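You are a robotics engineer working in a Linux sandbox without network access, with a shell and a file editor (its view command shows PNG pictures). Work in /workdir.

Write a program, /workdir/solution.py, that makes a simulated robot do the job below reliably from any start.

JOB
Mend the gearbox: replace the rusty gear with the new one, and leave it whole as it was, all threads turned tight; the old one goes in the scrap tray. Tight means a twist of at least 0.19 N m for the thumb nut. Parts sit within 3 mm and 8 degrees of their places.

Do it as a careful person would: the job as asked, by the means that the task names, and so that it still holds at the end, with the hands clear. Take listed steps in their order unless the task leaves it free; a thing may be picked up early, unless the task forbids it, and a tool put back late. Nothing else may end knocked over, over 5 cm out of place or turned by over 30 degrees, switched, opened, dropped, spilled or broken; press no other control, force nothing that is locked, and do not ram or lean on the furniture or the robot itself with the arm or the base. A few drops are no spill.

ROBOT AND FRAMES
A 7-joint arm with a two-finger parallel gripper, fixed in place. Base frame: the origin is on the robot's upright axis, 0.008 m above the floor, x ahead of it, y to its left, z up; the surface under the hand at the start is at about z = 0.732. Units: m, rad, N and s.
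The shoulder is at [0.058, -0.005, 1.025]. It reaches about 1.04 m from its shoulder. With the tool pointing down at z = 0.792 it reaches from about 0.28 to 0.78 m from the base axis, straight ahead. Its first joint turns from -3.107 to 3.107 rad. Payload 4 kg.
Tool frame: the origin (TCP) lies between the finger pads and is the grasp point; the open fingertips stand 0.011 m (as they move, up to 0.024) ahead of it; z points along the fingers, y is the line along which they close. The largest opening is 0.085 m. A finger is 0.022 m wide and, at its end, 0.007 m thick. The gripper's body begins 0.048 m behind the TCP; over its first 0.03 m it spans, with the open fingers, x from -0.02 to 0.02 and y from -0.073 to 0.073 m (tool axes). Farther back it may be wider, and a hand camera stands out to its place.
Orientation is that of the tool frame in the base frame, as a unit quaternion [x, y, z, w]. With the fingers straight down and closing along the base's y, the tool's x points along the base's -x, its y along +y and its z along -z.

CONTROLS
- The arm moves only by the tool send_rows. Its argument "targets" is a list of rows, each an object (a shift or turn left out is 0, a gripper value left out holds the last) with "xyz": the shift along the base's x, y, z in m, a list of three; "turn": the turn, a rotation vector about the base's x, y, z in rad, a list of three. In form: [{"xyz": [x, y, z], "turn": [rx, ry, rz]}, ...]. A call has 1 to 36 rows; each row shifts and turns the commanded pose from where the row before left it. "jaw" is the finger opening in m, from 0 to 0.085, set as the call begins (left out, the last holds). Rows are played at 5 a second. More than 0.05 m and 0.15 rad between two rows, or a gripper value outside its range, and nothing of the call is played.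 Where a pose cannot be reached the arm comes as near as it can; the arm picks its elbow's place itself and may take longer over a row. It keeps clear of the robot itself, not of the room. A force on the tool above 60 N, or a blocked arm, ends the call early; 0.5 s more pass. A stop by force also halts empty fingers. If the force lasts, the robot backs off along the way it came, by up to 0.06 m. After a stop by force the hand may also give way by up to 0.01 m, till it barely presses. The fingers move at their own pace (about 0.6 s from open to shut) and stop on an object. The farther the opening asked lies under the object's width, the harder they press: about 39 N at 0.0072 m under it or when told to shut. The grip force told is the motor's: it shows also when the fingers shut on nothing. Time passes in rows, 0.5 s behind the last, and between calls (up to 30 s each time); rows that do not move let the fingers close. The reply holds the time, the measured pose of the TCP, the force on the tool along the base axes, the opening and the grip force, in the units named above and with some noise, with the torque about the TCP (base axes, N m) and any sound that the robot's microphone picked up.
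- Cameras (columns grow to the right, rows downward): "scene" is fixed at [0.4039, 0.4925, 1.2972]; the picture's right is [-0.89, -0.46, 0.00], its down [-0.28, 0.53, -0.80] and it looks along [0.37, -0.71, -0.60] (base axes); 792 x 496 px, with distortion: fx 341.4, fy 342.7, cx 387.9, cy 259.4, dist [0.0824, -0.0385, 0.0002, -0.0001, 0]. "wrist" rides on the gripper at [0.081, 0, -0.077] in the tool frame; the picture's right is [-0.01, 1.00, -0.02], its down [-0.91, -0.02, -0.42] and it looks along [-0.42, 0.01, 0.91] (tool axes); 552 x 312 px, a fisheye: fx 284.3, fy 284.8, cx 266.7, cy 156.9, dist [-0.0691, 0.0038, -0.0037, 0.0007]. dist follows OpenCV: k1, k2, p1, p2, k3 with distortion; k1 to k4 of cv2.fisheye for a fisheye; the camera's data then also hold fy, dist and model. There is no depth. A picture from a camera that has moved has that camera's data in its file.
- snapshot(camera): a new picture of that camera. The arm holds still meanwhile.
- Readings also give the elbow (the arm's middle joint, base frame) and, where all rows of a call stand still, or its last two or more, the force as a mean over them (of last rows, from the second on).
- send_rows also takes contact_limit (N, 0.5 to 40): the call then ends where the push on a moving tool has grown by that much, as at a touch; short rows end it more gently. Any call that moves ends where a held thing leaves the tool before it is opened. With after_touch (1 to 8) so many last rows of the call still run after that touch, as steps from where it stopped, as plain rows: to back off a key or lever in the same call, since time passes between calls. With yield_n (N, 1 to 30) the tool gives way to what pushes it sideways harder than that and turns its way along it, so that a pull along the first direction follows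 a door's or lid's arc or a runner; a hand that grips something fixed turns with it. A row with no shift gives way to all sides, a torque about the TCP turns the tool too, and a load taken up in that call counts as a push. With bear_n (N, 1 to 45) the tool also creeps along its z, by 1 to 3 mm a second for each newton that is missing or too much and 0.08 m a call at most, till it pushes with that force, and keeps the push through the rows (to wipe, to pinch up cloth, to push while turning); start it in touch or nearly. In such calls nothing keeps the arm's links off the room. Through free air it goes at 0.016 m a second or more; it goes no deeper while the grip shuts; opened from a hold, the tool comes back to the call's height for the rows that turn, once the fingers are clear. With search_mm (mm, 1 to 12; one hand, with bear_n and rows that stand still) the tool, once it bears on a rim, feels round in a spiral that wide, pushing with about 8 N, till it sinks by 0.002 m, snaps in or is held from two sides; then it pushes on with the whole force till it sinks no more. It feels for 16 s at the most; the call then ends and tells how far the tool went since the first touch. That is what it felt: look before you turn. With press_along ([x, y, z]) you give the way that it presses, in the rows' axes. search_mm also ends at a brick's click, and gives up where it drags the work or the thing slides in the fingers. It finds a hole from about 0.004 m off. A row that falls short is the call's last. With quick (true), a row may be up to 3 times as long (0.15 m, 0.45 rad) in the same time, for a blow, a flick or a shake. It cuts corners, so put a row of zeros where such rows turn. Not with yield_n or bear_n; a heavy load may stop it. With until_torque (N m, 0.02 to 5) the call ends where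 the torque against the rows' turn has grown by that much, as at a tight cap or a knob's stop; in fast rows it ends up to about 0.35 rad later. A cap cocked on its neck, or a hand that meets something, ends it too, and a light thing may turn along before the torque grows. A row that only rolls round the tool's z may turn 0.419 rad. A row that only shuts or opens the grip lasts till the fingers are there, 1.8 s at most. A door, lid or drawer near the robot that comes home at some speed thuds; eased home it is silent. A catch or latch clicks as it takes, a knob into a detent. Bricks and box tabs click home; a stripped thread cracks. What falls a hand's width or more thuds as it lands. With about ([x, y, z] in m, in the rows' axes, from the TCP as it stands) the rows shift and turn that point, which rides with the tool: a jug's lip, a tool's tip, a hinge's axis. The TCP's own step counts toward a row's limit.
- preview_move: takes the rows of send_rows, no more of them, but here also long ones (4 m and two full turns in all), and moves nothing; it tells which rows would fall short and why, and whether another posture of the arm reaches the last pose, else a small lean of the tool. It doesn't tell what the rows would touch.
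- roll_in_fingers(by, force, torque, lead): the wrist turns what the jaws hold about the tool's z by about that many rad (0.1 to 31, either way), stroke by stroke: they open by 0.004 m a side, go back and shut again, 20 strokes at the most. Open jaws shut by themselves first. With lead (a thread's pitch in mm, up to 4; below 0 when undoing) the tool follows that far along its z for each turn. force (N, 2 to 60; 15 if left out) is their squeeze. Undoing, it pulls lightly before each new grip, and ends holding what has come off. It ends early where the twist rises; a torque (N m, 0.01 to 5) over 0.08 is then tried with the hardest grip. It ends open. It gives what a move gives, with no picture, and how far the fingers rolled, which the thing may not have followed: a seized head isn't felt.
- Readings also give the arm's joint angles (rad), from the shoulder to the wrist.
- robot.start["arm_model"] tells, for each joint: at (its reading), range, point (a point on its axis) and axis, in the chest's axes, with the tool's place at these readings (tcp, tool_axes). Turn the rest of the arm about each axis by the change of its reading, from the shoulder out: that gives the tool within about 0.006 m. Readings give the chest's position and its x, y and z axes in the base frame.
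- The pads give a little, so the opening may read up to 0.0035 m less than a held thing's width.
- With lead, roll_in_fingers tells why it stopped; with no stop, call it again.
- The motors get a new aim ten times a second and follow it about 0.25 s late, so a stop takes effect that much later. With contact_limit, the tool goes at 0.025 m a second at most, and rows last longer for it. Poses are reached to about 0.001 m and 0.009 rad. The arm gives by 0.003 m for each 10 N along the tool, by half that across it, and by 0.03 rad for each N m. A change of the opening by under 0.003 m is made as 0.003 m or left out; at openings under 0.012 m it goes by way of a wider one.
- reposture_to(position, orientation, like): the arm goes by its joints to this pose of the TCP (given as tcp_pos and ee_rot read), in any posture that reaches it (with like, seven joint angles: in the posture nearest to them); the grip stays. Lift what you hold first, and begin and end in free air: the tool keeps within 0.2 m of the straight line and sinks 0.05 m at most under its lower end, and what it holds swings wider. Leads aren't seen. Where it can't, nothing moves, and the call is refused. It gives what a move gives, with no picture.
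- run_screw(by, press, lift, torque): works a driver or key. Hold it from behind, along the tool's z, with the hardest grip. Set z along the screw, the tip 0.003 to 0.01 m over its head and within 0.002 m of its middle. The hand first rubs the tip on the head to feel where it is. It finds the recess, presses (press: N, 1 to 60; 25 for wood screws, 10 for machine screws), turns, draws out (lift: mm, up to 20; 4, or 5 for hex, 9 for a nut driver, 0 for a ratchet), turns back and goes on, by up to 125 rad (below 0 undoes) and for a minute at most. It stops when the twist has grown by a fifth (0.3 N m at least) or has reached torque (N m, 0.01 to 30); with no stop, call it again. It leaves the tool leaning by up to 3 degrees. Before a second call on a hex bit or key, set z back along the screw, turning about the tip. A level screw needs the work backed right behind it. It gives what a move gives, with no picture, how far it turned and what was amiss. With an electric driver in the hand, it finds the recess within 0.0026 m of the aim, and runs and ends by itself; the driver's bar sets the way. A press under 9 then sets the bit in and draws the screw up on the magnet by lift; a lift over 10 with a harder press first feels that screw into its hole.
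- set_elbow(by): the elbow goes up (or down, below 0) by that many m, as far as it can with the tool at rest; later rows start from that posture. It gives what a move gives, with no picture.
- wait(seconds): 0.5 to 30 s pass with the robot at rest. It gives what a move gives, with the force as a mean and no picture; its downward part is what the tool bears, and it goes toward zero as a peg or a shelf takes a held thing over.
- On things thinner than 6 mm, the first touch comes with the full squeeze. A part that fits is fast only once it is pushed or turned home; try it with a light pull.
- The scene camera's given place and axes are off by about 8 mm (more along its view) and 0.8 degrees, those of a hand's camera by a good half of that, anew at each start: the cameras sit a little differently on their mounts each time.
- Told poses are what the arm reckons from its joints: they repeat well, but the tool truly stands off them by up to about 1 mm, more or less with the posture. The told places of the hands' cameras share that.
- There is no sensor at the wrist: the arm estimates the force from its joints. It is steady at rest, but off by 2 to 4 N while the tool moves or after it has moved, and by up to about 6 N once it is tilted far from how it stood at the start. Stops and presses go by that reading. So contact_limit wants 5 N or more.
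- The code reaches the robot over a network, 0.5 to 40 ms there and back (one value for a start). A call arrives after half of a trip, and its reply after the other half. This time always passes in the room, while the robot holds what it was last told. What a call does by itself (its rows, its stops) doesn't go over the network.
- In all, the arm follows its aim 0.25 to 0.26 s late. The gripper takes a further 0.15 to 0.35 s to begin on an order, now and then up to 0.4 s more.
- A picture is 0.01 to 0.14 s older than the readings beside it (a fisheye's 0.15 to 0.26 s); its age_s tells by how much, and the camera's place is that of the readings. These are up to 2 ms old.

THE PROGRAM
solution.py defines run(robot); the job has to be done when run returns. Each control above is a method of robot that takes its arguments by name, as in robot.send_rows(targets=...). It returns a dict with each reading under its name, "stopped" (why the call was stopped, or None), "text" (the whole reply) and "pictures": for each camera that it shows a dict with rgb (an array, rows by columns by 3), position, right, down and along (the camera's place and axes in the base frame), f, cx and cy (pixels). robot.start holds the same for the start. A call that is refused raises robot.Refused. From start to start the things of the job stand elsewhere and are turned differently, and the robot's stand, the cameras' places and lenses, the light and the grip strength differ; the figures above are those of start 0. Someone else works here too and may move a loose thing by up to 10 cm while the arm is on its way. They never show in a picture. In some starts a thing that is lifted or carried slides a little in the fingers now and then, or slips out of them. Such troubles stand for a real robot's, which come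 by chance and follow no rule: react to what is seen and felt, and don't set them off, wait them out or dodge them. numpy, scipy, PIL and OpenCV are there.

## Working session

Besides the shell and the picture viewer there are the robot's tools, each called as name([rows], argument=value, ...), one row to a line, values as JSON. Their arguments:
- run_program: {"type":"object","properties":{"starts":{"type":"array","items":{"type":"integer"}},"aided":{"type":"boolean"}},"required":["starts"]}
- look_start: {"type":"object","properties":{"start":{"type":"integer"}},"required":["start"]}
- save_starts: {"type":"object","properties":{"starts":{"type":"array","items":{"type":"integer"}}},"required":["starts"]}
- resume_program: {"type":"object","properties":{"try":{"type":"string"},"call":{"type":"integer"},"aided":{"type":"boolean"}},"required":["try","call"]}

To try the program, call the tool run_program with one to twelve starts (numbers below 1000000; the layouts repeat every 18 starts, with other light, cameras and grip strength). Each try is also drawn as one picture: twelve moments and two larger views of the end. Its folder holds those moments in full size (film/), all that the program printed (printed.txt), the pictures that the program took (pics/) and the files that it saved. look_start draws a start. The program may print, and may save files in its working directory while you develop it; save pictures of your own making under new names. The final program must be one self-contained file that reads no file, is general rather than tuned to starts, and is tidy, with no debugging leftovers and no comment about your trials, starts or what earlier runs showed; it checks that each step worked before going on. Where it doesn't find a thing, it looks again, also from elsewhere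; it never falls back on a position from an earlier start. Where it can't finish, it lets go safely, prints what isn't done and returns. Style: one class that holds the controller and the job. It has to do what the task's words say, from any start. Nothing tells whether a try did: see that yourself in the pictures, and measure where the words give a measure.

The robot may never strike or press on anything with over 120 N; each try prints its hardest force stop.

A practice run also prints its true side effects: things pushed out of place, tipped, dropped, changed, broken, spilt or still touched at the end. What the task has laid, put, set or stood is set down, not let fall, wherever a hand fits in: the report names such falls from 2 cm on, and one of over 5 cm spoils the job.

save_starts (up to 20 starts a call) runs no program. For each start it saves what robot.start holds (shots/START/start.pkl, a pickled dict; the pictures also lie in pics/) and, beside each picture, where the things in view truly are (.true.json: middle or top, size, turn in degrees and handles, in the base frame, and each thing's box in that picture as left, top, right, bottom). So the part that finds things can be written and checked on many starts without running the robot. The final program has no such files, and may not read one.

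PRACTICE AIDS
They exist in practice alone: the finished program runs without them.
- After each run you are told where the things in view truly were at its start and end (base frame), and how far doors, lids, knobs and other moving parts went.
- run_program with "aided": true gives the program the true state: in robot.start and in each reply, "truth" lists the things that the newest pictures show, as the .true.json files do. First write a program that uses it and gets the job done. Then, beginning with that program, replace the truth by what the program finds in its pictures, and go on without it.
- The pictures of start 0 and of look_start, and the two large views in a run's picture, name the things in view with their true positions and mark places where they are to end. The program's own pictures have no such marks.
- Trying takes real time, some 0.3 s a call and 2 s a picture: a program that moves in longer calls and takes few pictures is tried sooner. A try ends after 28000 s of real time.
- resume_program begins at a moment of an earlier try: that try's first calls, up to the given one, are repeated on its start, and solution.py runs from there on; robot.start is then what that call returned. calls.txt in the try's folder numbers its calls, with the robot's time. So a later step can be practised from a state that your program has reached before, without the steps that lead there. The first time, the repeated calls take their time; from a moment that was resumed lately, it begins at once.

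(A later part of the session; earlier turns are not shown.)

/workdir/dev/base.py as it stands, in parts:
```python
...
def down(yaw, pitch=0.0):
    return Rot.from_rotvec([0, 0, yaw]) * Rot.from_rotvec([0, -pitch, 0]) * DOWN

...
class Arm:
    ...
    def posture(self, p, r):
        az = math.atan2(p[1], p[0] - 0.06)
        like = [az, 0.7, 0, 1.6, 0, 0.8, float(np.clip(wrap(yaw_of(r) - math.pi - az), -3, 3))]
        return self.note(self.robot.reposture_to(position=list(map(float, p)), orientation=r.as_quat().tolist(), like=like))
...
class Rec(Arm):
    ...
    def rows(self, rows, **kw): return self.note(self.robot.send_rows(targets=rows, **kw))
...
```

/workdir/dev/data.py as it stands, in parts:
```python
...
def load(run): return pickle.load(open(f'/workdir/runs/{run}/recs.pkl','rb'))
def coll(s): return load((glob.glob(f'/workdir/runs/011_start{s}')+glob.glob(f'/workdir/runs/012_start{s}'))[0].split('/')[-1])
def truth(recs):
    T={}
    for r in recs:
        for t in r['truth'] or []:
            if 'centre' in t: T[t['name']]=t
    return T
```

View /workdir/pics/a.png

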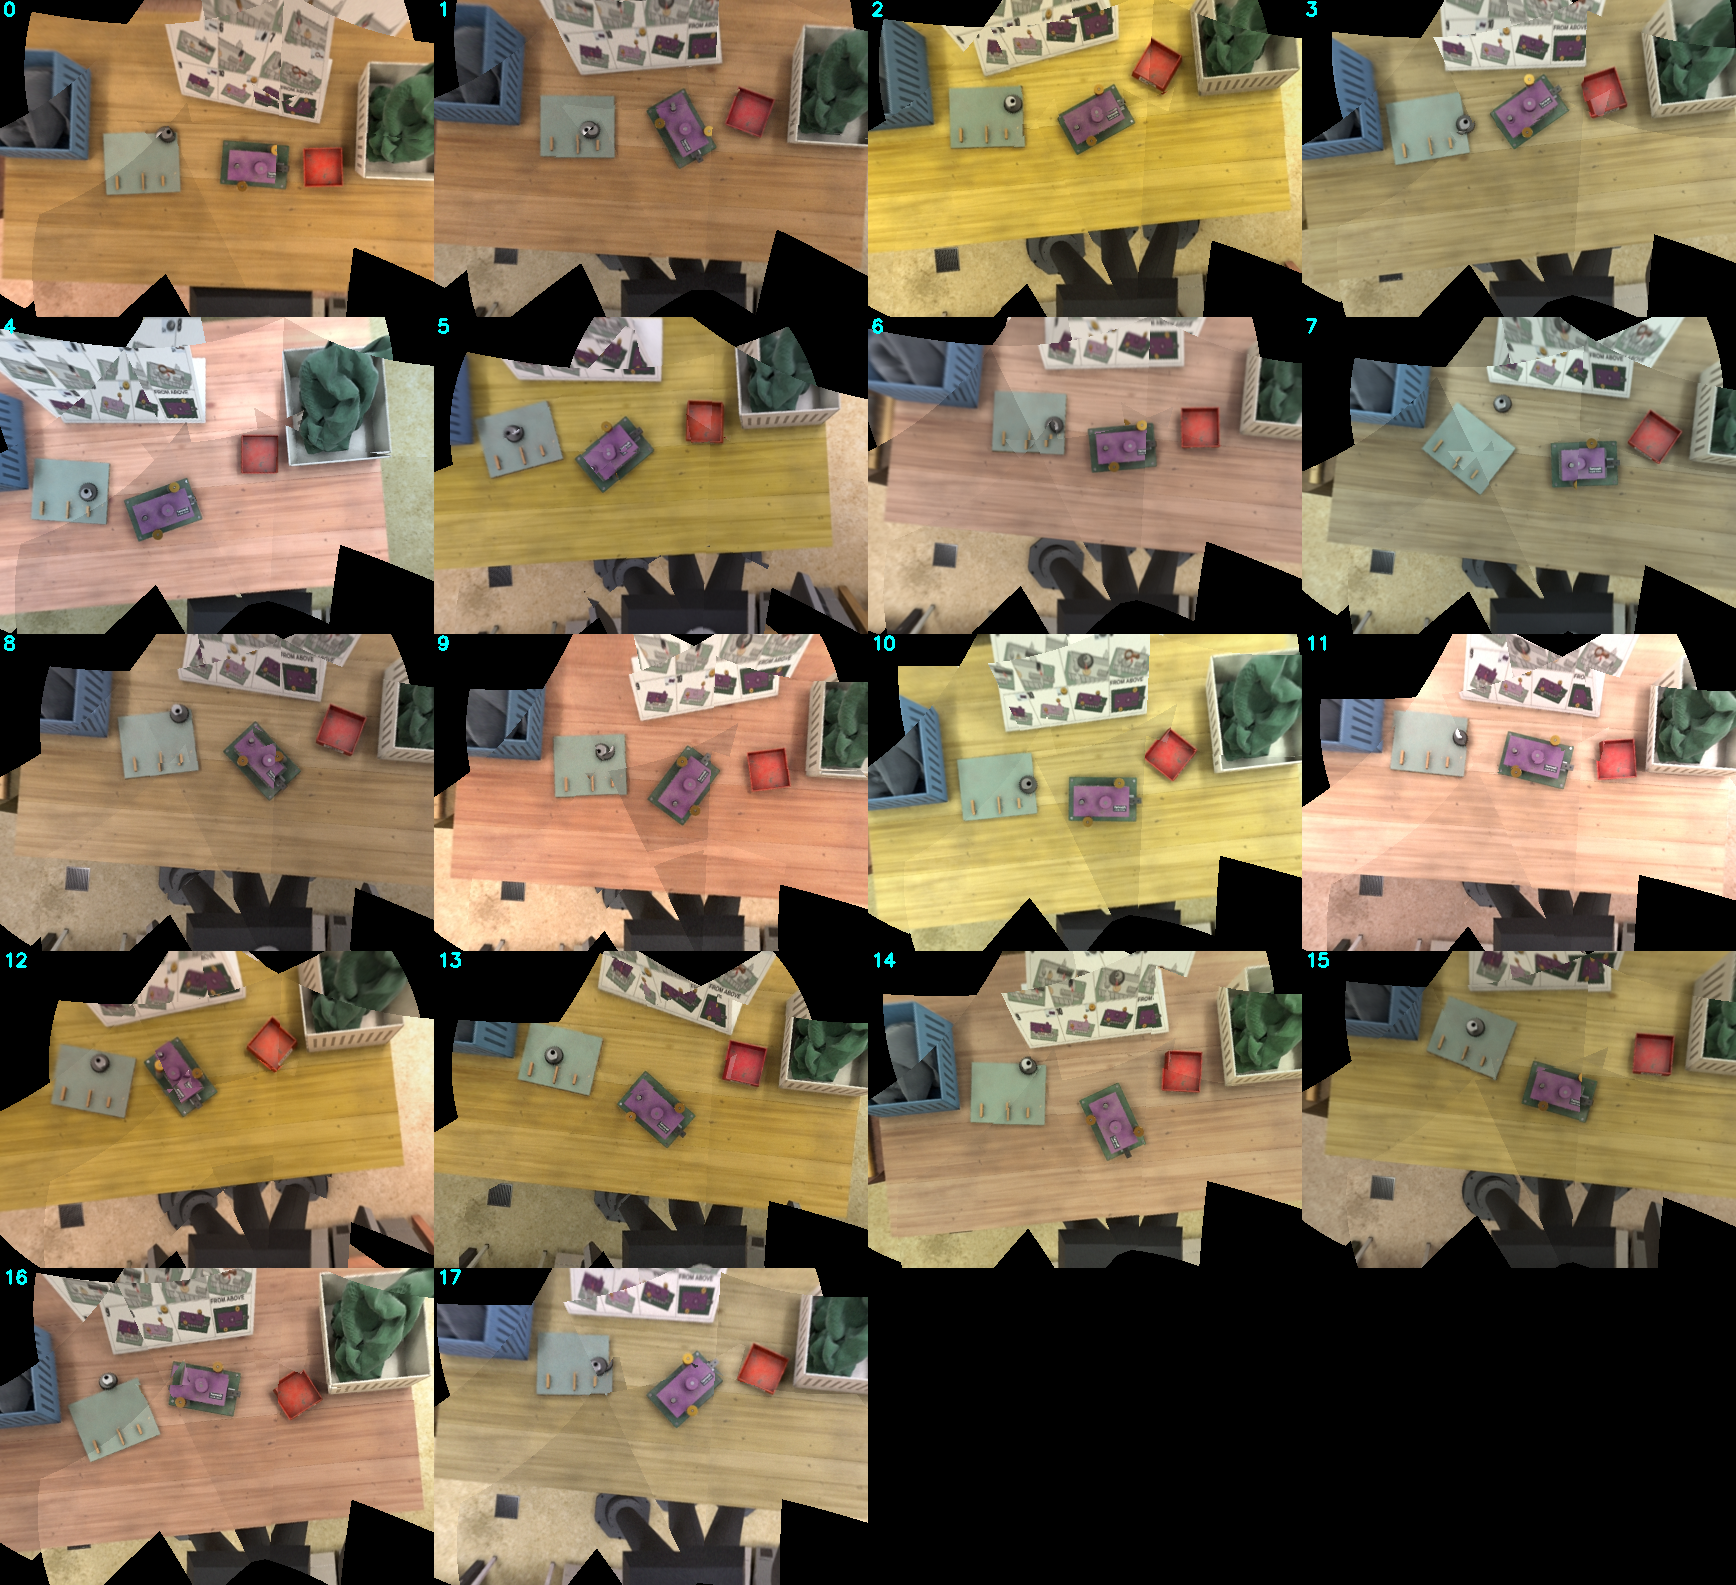

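```bash
cd /workdir; cat dev/base.py > solution.py; cat >> solution.py <<'EOF'

def run(robot):
    a = Rec(robot)
    P = np.array([0.6, 0.1, 0.9]); R = down(math.pi + 1.0)
    a.posture(P, R)
    def st(c): return ' '.join(f'{v:5.1f}' for v in np.r_[(a.p - P - c) * 1e3, (a.r * R.inv()).as_rotvec() * 1e3])
    c = np.zeros(3); L = []
    def mv(d, n=1, still=0, **kw):
        nonlocal c
        a.rows([dict(xyz=(np.array(d) / n).tolist())] * n + [{}] * still, **kw); c = c + d
        L.append(f'{np.round(np.array(d)*1e3,1).tolist()!s:20} {st(c)}')
    for k in range(3): mv([0, 0, 0])
    for k in range(10): mv([0.0002, 0, 0])
    for k in range(6): mv([-0.0002, 0, 0])
    for k in range(3):
        mv([0, 0, 0.03], 2); mv([0, 0, -0.02], 2); mv([0, 0, -0.01], 5)
    mv([0, 0, 0.03], 2)
    for k in range(8): mv([0, 0, -0.002])
    for k in range(3): mv([0, 0, -0.002], contact_limit=6)
    for k in range(2): mv([0, 0, 0], still=5)
    print('\n'.join(L))
EOF
```

```text
(no output)
```

run_program(starts=[5])

```text
start 5: the program ran to its end; ended at 42 s after 43 calls; force stops 0; side effects: none; picture: runs/013_start5/film.png
truly, at the start (base frame, m): gear case middle [0.629, 0.26, 0.772], turned -50.0 degrees; gear middle [0.685, 0.55, 0.76], turned -46.0 degrees; drive pinion middle [0.593, 0.304, 0.781], turned -50.0 degrees; drive slider middle [0.671, 0.211, 0.769], turned -50.0 degrees; gear case cover middle [0.626, 0.264, 0.793], turned -50.0 degrees; thumb nut middle [0.565, 0.259, 0.795], turned -50.0 degrees; thumb nut middle [0.693, 0.262, 0.795], turned -50.0 degrees; scrap tray top [0.724, -0.007, 0.746], turned -91.0 degrees
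truly, at the end (base frame, m): gear case middle [0.629, 0.26, 0.772], turned -50.0 degrees; gear middle [0.685, 0.55, 0.76], turned -46.0 degrees; drive pinion middle [0.593, 0.304, 0.781], turned -50.0 degrees; drive slider middle [0.671, 0.211, 0.769], turned -50.0 degrees; slider wiper middle [0.672, 0.209, 0.776], turned -50.0 degrees; gear case cover middle [0.626, 0.264, 0.793], turned -50.0 degrees; thumb nut middle [0.565, 0.259, 0.795], turned -50.0 degrees; thumb nut middle [0.693, 0.262, 0.795], turned -50.0 degrees; scrap tray top [0.724, -0.007, 0.746], turned -91.0 degrees; scrap tray middle [0.724, -0.007, 0.754], turned -91.0 degrees; gearbox leaflet middle [0.944, 0.332, 0.875], turned -91.0 degrees; green work t-shirt middle [0.853, -0.22, 0.802], its own corners (two of the hem, then the upper outer ends) [[0.881, -0.134, 0.749], [0.866, -0.175, 0.748], [0.803, -0.149, 0.765], [0.82, -0.142, 0.748]], the middle of its top edge [0.846, -0.239, 0.843], 10% lying open; small laundry basket middle [0.849, -0.227, 0.787], turned -86.0 degrees
[0.0, 0.0, 0.0]       -0.1   0.0   0.2  -3.5  -1.9   1.6
[0.0, 0.0, 0.0]       -0.1   0.0   0.2  -3.5  -1.9   1.6
[0.0, 0.0, 0.0]       -0.1   0.0   0.1  -3.5  -1.9   1.6
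[0.2, 0.0, 0.0]       -0.3   0.0   0.2  -3.5  -1.9   1.6
[0.2, 0.0, 0.0]       -0.5   0.0   0.1  -3.5  -1.9   1.6
[0.2, 0.0, 0.0]       -0.7   0.0   0.2  -3.5  -1.9   1.6
[0.2, 0.0, 0.0]       -0.9   0.0   0.2  -3.5  -1.9   1.6
[0.2, 0.0, 0.0]        0.4   0.0  -0.1  -3.5  -1.9   1.6
[0.2, 0.0, 0.0]        0.2   0.0   0.0  -3.5  -1.9   1.6
[0.2, 0.0, 0.0]        0.0   0.0   0.1  -3.5  -1.9   1.6
[0.2, 0.0, 0.0]       -0.2   0.0   0.0  -3.5  -1.9   1.6
[0.2, 0.0, 0.0]       -0.4   0.0   0.0  -3.5  -1.9   1.6
[0.2, 0.0, 0.0]       -0.6   0.0   0.0  -3.5  -1.9   1.6
[-0.2, 0.0, 0.0]      -0.4   0.0   0.0  -3.5  -1.9   1.6
[-0.2, 0.0, 0.0]      -0.2   0.0   0.0  -3.5  -1.9   1.6
[-0.2, 0.0, 0.0]       0.0   0.0   0.0  -3.5  -1.9   1.6
[-0.2, 0.0, 0.0]       0.2   0.0   0.0  -3.5  -1.9   1.6
[-0.2, 0.0, 0.0]       0.4   0.0   0.0  -3.5  -1.9   1.6
[-0.2, 0.0, 0.0]       0.6   0.0   0.0  -3.5  -1.9   1.6
[0.0, 0.0, 30.0]       0.8   0.0   0.0  -3.5  -1.9   1.6
[0.0, 0.0, -20.0]     -0.6  -0.1  -0.1  -3.5  -1.9   1.6
[0.0, 0.0, -10.0]      0.1   0.4   0.2  -3.5  -1.9   1.6
[0.0, 0.0, 30.0]       0.3   0.0   0.1  -5.3  -2.9   1.6
[0.0, 0.0, -20.0]      0.1   0.3  -0.1  -3.5  -1.9   1.6
[0.0, 0.0, -10.0]     -0.4   0.1   0.3  -3.5  -1.9   1.6
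[0.0, 0.0, 30.0]       0.4   0.3  -0.2  -5.3  -2.9   1.6
[0.0, 0.0, -20.0]      0.0   0.4   0.0  -3.5  -1.9   1.6
[0.0, 0.0, -10.0]     -0.5  -0.1  -0.7  -3.5  -1.9   1.6
[0.0, 0.0, 30.0]       0.2   0.1   0.1  -5.3  -2.9   1.6
[0.0, 0.0, -2.0]       0.0  -0.1  -0.2  -3.5  -1.9   1.6
[0.0, 0.0, -2.0]      -0.2  -0.3  -0.7  -3.5  -1.9   1.6
[0.0, 0.0, -2.0]      -0.3  -0.1   0.1  -3.5  -1.9   1.6
[0.0, 0.0, -2.0]      -0.1  -0.2  -0.3  -3.5  -1.9   1.6
[0.0, 0.0, -2.0]      -0.1   0.0  -0.2  -3.5  -1.9   1.6
[0.0, 0.0, -2.0]      -0.2  -0.1  -0.4  -3.5  -1.9   1.6
[0.0, 0.0, -2.0]      -0.4  -0.1  -0.2  -3.5  -1.9   1.6
[0.0, 0.0, -2.0]      -0.1  -0.1   0.2  -3.5  -1.9   1.6
[0.0, 0.0, -2.0]       0.0  -0.1  -0.1  -3.5  -1.9   1.6
[0.0, 0.0, -2.0]       0.1   0.0  -0.2  -3.5  -1.9   1.6
[0.0, 0.0, -2.0]      -0.2  -0.1  -0.2  -3.5  -1.9   1.6
[0.0, 0.0, 0.0]       -0.2  -0.1   0.1  -3.5  -1.9   1.6
[0.0, 0.0, 0.0]       -0.2  -0.1   0.1  -3.5  -1.9   1.6
```

```bash
cd /workdir; ls; ls dev runs; cat dev/base.py; cat dev/data.py dev/ov.py dev/show.py dev/mont.py
```

```text
dev
pics
runs
shots
solution.py
start0
dev:
base.py
data.py
mont.py
ov.py
show.py

runs:
002_start1
003_start0
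004_start0
005_start0
006_start0
007_start0
008_start0
009_start2
009_start4
010_start0
011_start0
011_start1
011_start10
011_start11
011_start12
011_start2
011_start3
011_start5
011_start6
011_start7
011_start8
011_start9
012_start13
012_start14
012_start15
012_start16
012_start17
012_start4
013_start5
import math
import numpy as np
import cv2
from scipy.spatial.transform import Rotation as Rot

DOWN = Rot.from_quat([0, 1, 0, 0])

def down(yaw, pitch=0.0):
    return Rot.from_rotvec([0, 0, yaw]) * Rot.from_rotvec([0, -pitch, 0]) * DOWN

def wrap(a): return (a + math.pi) % (2 * math.pi) - math.pi

def yaw_of(r):
    y = r.as_matrix()[:, 1]
    return math.atan2(-y[0], y[1])

class Arm:
    def __init__(self, robot):
        self.robot = robot
        self.last = robot.start
        self.note(robot.start)
    def note(self, r):
        if 'tcp_pos' in r: self.last = r
        return r
    @property
    def p(self): return np.array(self.last['tcp_pos'], float)
    @property
    def r(self): return Rot.from_quat(self.last['ee_rot'])
    @property
    def q(self): return np.array(self.last['joint angles'], float)
    def goto(self, p, r=None, step=0.045, **kw):
        p0, r0 = self.p, self.r
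        r = r0 if r is None else r
        d = np.array(p) - p0
        y0, y1 = yaw_of(r0), yaw_of(r)
        dy = wrap(y1 - y0)
        az = lambda v: math.atan2(v[1], v[0] - 0.06)
        j7 = self.q[6] + dy - (az(p) - az(p0))
        if abs(j7) > 3.14 and abs(dy) > 0.3: dy -= math.copysign(2 * math.pi, j7)
        l0 = Rot.from_rotvec([0, 0, -y0]) * r0; l1 = Rot.from_rotvec([0, 0, -y1]) * r
        lw = (l1 * l0.inv()).as_rotvec()
        n = max(1, int(math.ceil(max(np.linalg.norm(d) / step, (abs(dy) + np.linalg.norm(lw)) / 0.14))))
        rs = [Rot.from_rotvec([0, 0, y0 + dy * k / n]) * Rot.from_rotvec(lw * k / n) * l0 for k in range(n + 1)]
        rows = [dict(xyz=(d / n).tolist(), turn=(rs[k + 1] * rs[k].inv()).as_rotvec().tolist()) for k in range(n)]
        for k in range(0, n, 36):
            out = self.note(self.robot.send_rows(targets=rows[k:k + 36], **kw))
            if out['stopped']: break
        return out
    def posture(self, p, r):
        az = math.atan2(p[1], p[0] - 0.06)
        like = [az, 0.7, 0, 1.6, 0, 0.8, float(np.clip(wrap(yaw_of(r) - math.pi - az), -3, 3))]
        return self.note(self.robot.reposture_to(position=list(map(float, p)), orientation=r.as_quat().tolist(), like=like))
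    def snap(self, cam='wrist'):
        return self.note(self.robot.snapshot(camera=cam))

def short(r):
    return ' | '.join(l for l in r['text'].split('\n') if not l.startswith(('chest', 'elbow', 'joints allow', 'wrist_t', 'mean f')))

def tr(r, *names):
    return [(t['name'], t['centre'], t['yaw'], t['tilt'], t['foot_top_z'], t['size']) for t in r['truth'] if 'centre' in t and any(n in t['name'] for n in names)]

import pickle
class Rec(Arm):
    def __init__(self, robot):
        self.recs = []
        super().__init__(robot)
    def snap(self, tag='', cam='wrist'):
        r = self.note(self.robot.snapshot(camera=cam))
        self.recs.append(dict(tag=tag, pic=r['pictures'][cam], truth=r.get('truth'), **{k: self.last.get(k) for k in ('t', 'tcp_pos', 'ee_rot', 'grip_width', 'joint angles')}))
        return r
    def save(self): pickle.dump(self.recs, open('recs.pkl', 'wb'))
    def rows(self, rows, **kw): return self.note(self.robot.send_rows(targets=rows, **kw))
def get(r, name):
    return [t for t in r['truth'] if t['name'] == name and 'centre' in t]
def brief(r):
    return f"{r['t']} p={r['tcp_pos']} f={r['contact_force']} tz={r['wrist_torque'][2]} w={r['grip_width']} g={r['grasp_force']} {r.get('heard','')} {(r['stopped'] or '')[:90]}"
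import pickle, glob, numpy as np
def load(run): return pickle.load(open(f'/workdir/runs/{run}/recs.pkl','rb'))
def coll(s): return load((glob.glob(f'/workdir/runs/011_start{s}')+glob.glob(f'/workdir/runs/012_start{s}'))[0].split('/')[-1])
def truth(recs):
    T={}
    for r in recs:
        for t in r['truth'] or []:
            if 'centre' in t: T[t['name']]=t
    return T
import sys; sys.path.insert(0,'/workdir/dev')
from data import *
import cv2
def proj(p,X):
    R=np.array([p['right'],p['down'],p['along']]); c=(X-p['position'])@R.T
    r=np.hypot(c[...,0],c[...,1]); th=np.arctan2(r,c[...,2]); k=p['dist']; t2=th*th
    d=th*(1+t2*(k[0]+t2*(k[1]+t2*(k[2]+t2*k[3]))))/np.maximum(r,1e-9)
    return np.stack([p['cx']+p['f']*d*c[...,0],p['cy']+p['fy']*d*c[...,1]],-1),th
tiles=[]
for s in range(18):
    recs=coll(s); T=truth(recs); z=T['gear case']['foot_top_z'][0]
    xs=np.arange(1.05,0.1,-0.003); ys=np.arange(0.8,-0.5,-0.003)
    X=np.stack(list(np.meshgrid(xs,ys,indexing='ij'))+[np.full((len(xs),len(ys)),z)],-1)
    best=np.full(X.shape[:2],9.); out=np.zeros(X.shape,np.uint8)
    for r in recs:
        if r['tag']!='over': continue
        uv,th=proj(r['pic'],X); ok=(uv[...,0]>0)&(uv[...,0]<551)&(uv[...,1]>0)&(uv[...,1]<311)&(th<0.9)&~((uv[...,1]>205)&(abs(uv[...,0]-276)>85))
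        im=cv2.remap(np.asarray(r['pic']['rgb']),uv[...,0].astype('f4'),uv[...,1].astype('f4'),cv2.INTER_LINEAR)
        d=np.linalg.norm(X-r['pic']['position'],axis=-1); m=ok&(d<best); out[m]=im[m]; best[m]=d[m]
    cv2.putText(out,str(s),(3,15),0,0.6,(0,255,255),2); tiles.append(out)
tiles+= [tiles[0]*0]*2
W=np.vstack([np.hstack(tiles[i:i+4]) for i in range(0,20,4)])
cv2.imwrite('/workdir/pics/a.png',W[...,::-1])
import sys,pickle,numpy as np
from PIL import Image, ImageDraw
run,out,scale,cols=sys.argv[1],sys.argv[2],float(sys.argv[3]),int(sys.argv[4]); tags=sys.argv[5:]
recs=pickle.load(open(f'runs/{run}/recs.pkl','rb'))
sel=[]
for t in tags:
    sel+=[(int(t),recs[int(t)])] if t.lstrip('-').isdigit() else [(i,r) for i,r in enumerate(recs) if r['tag']==t]
ims=[]
for i,r in sel:
    im=Image.fromarray(np.asarray(r['pic']['rgb']).astype(np.uint8)); im=im.resize((int(im.width*scale),int(im.height*scale)),Image.LANCZOS)
    ImageDraw.Draw(im).text((4,4),f"{i} {r['tag']}",fill=(0,255,255)); ims.append(im)
w=max(i.width for i in ims);h=max(i.height for i in ims)
W=Image.new('RGB',(w*cols,h*((len(ims)+cols-1)//cols)))
for k,i in enumerate(ims): W.paste(i,((k%cols)*w,(k//cols)*h))
W.save(out)
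import sys
from PIL import Image
out=sys.argv[1]; scale=float(sys.argv[2]); cols=int(sys.argv[3]); fs=sys.argv[4:]
ims=[Image.open(f).convert('RGB') for f in fs]
ims=[i.resize((int(i.width*scale),int(i.height*scale)),Image.LANCZOS) for i in ims]
w=max(i.width for i in ims);h=max(i.height for i in ims)
W=Image.new('RGB',(w*cols,h*((len(ims)+cols-1)//cols)))
for k,i in enumerate(ims): W.paste(i,((k%cols)*w,(k//cols)*h))
W.save(out)
```

```bash
cd /workdir; python3 dev/show.py 011_start1 pics/a.png 1 3 over gear cal; python3 dev/show.py 010_start0 pics/b.png 1 3 cover0 cover2 rod0 rod2 rod4 old0 old2 empty0 new0 new2 new4 coverb0; python3 -c "
import sys; sys.path.insert(0,'dev')
from data import *
r=load('010_start0')
for i,x in enumerate(r): print(i,x['tag'],x['tcp_pos'],x['ee_rot'],x['grip_width'])
T=truth(coll(1))
for k,v in T.items(): print(v)
"
```

```text
0 cover0 [0.5587, 0.0399, 0.8415] [0.731, 0.683, 0.001, 0.001] 0.05
1 cover1 [0.5583, 0.0404, 0.805] [0.732, 0.681, -0.004, -0.001] 0.0331
2 cover2 [0.5595, 0.0397, 0.8324] [0.733, 0.681, -0.001, 0.0] 0.0331
3 cover3 [0.4005, -0.1006, 0.7628] [0.731, 0.682, -0.002, -0.001] 0.0331
4 cover4 [0.3993, -0.0993, 0.8418] [0.731, 0.682, 0.002, 0.002] 0.0504
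5 rod0 [0.5597, 0.0544, 0.8215] [0.732, 0.681, -0.001, -0.002] 0.0504
6 rod1 [0.5605, 0.0535, 0.7896] [0.733, 0.681, 0.001, 0.001] 0.0504
7 rod2 [0.5605, 0.054, 0.7969] [0.73, 0.683, 0.002, -0.001] 0.0
8 rod3 [0.5604, 0.0525, 0.8029] [0.731, 0.683, 0.001, -0.001] 0.0
9 rod4 [0.5603, 0.0545, 0.8331] [0.731, 0.683, 0.001, 0.0] 0.0
10 rod5 [0.42, 0.0401, 0.7564] [0.731, 0.682, 0.001, -0.001] 0.0
11 rod6 [0.42, 0.0398, 0.8224] [0.731, 0.682, 0.002, 0.002] 0.05
12 old0 [0.56, 0.0541, 0.8211] [0.731, 0.682, -0.001, -0.002] 0.0419
13 old1 [0.56, 0.0534, 0.7842] [0.731, 0.682, -0.001, 0.003] 0.0419
14 old2 [0.56, 0.0534, 0.7844] [0.731, 0.682, -0.001, 0.003] 0.0396
15 old3 [0.5607, 0.0537, 0.8093] [0.731, 0.682, -0.001, 0.003] 0.0396
16 old4 [0.5594, 0.0541, 0.8368] [0.731, 0.682, -0.001, 0.003] 0.0396
17 old5 [0.5552, -0.1709, 0.7675] [0.731, 0.683, -0.001, 0.002] 0.0396
18 old6 [0.5545, -0.171, 0.843] [0.73, 0.683, 0.002, 0.001] 0.0425
19 empty0 [0.5605, 0.0541, 0.8406] [0.732, 0.681, -0.002, -0.003] 0.0425
20 empty1 [0.5597, 0.0542, 0.8167] [0.731, 0.682, -0.001, 0.001] 0.0425
21 new0 [0.6391, 0.3092, 0.8406] [0.891, -0.455, -0.002, 0.002] 0.0504
22 new0 [0.6412, 0.3079, 0.8017] [0.891, -0.454, 0.001, -0.002] 0.0504
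23 new1 [0.6407, 0.3096, 0.7746] [0.893, -0.451, 0.0, -0.001] 0.0301
24 new2 [0.6397, 0.3088, 0.8409] [0.893, -0.451, 0.0, -0.001] 0.0301
25 new3 [0.5602, 0.0529, 0.8084] [0.732, 0.681, 0.0, -0.001] 0.0301
26  [0.5602, 0.0529, 0.8084] [0.732, 0.681, 0.0, -0.001] 0.0301
27 new4 [0.559, 0.0518, 0.8023] [0.728, 0.685, 0.006, 0.0] 0.0301
28 new5 [0.5603, 0.0541, 0.8326] [0.731, 0.682, 0.003, 0.0] 0.0425
29 rodb0 [0.4192, 0.0403, 0.7565] [0.732, 0.682, 0.0, 0.0] 0.0
30 rodb1 [0.5598, 0.0536, 0.8115] [0.729, 0.685, 0.0, 0.0] 0.0
31 rodb2 [0.5586, 0.0583, 0.8282] [0.728, 0.686, 0.004, -0.002] 0.0504
32 coverb0 [0.4, -0.1003, 0.7629] [0.733, 0.681, -0.001, 0.001] 0.0331
33 coverb1 [0.5575, 0.0401, 0.8322] [0.73, 0.683, 0.001, -0.001] 0.0331
34 coverb2 [0.5556, 0.0367, 0.8351] [0.731, 0.683, 0.002, 0.001] 0.0504
{'name': 'gear case', 'centre': [0.66, 0.058, 0.773], 'size': [0.2, 0.13, 0.061], 'yaw': -150.0, 'tilt': 0, 'foot_top_z': [0.742, 0.803]}
{'name': 'gear', 'centre': [0.657, 0.329, 0.76], 'size': [0.055, 0.056, 0.018], 'yaw': -141.0, 'tilt': 0, 'foot_top_z': [0.751, 0.769]}
{'name': 'drive pinion', 'centre': [0.71, 0.086, 0.782], 'size': [0.024, 0.024, 0.041], 'yaw': -150.0, 'tilt': 0, 'foot_top_z': [0.761, 0.802]}
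{'name': 'drive slider', 'centre': [0.604, 0.026, 0.769], 'size': [0.086, 0.016, 0.022], 'yaw': -150.0, 'tilt': 0, 'foot_top_z': [0.758, 0.78]}
{'name': 'slider wiper', 'centre': [0.602, 0.025, 0.776], 'size': [0.01, 0.024, 0.014], 'yaw': -150.0, 'tilt': 0, 'foot_top_z': [0.769, 0.784]}
{'name': 'gear case cover', 'centre': [0.664, 0.06, 0.794], 'size': [0.148, 0.122, 0.019], 'yaw': -150.0, 'tilt': 0, 'foot_top_z': [0.784, 0.803]}
{'name': 'thumb nut', 'centre': [0.65, -0.005, 0.796], 'size': [0.026, 0.026, 0.015], 'yaw': -150.0, 'tilt': 0, 'foot_top_z': [0.788, 0.803]}
{'name': 'scrap tray', 'centre': [0.705, -0.147, 0.755], 'size': [0.11, 0.11, 0.025], 'yaw': -110.0, 'tilt': 0, 'foot_top_z': [0.742, 0.767]}
{'name': 'green work t-shirt', 'centre': [0.748, -0.38, 0.802], 'corners': [[0.834, -0.438, 0.816], [0.845, -0.311, 0.784], [0.65, -0.3, 0.749], [0.642, -0.415, 0.756]], 'top_z': 0.916, 'own_corners': [[0.788, -0.298, 0.749], [0.768, -0.337, 0.749], [0.708, -0.302, 0.765], [0.725, -0.297, 0.748]], 'lies_open': 0.1, 'neck': [0.739, -0.398, 0.843]}
{'name': 'small laundry basket', 'centre': [0.81, 0.652, 0.787], 'size': [0.24, 0.265, 0.09], 'yaw': -94.0, 'tilt': 0, 'foot_top_z': [0.742, 0.832]}
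{'name': 'gear board', 'centre': [0.667, 0.367, 0.751], 'size': [0.22, 0.18, 0.017], 'yaw': -90.0, 'tilt': 0, 'foot_top_z': [0.742, 0.759]}
{'name': 'gearbox leaflet', 'centre': [0.933, 0.154, 0.875], 'size': [0.42, 0.193, 0.265], 'yaw': -85.0, 'tilt': 0, 'foot_top_z': [0.742, 1.007]}
{'name': 'grey work shorts', 'centre': [0.808, 0.652, 0.782], 'corners': [[0.888, 0.537, 0.749], [0.885, 0.76, 0.748], [0.713, 0.756, 0.758], [0.763, 0.548, 0.75]], 'top_z': 0.88, 'own_corners': [[0.765, 0.6, 0.749], [0.864, 0.556, 0.749], [0.876, 0.744, 0.749], [0.746, 0.683, 0.749]], 'lies_open': 0.2, 'neck': [0.73, 0.746, 0.748]}
```

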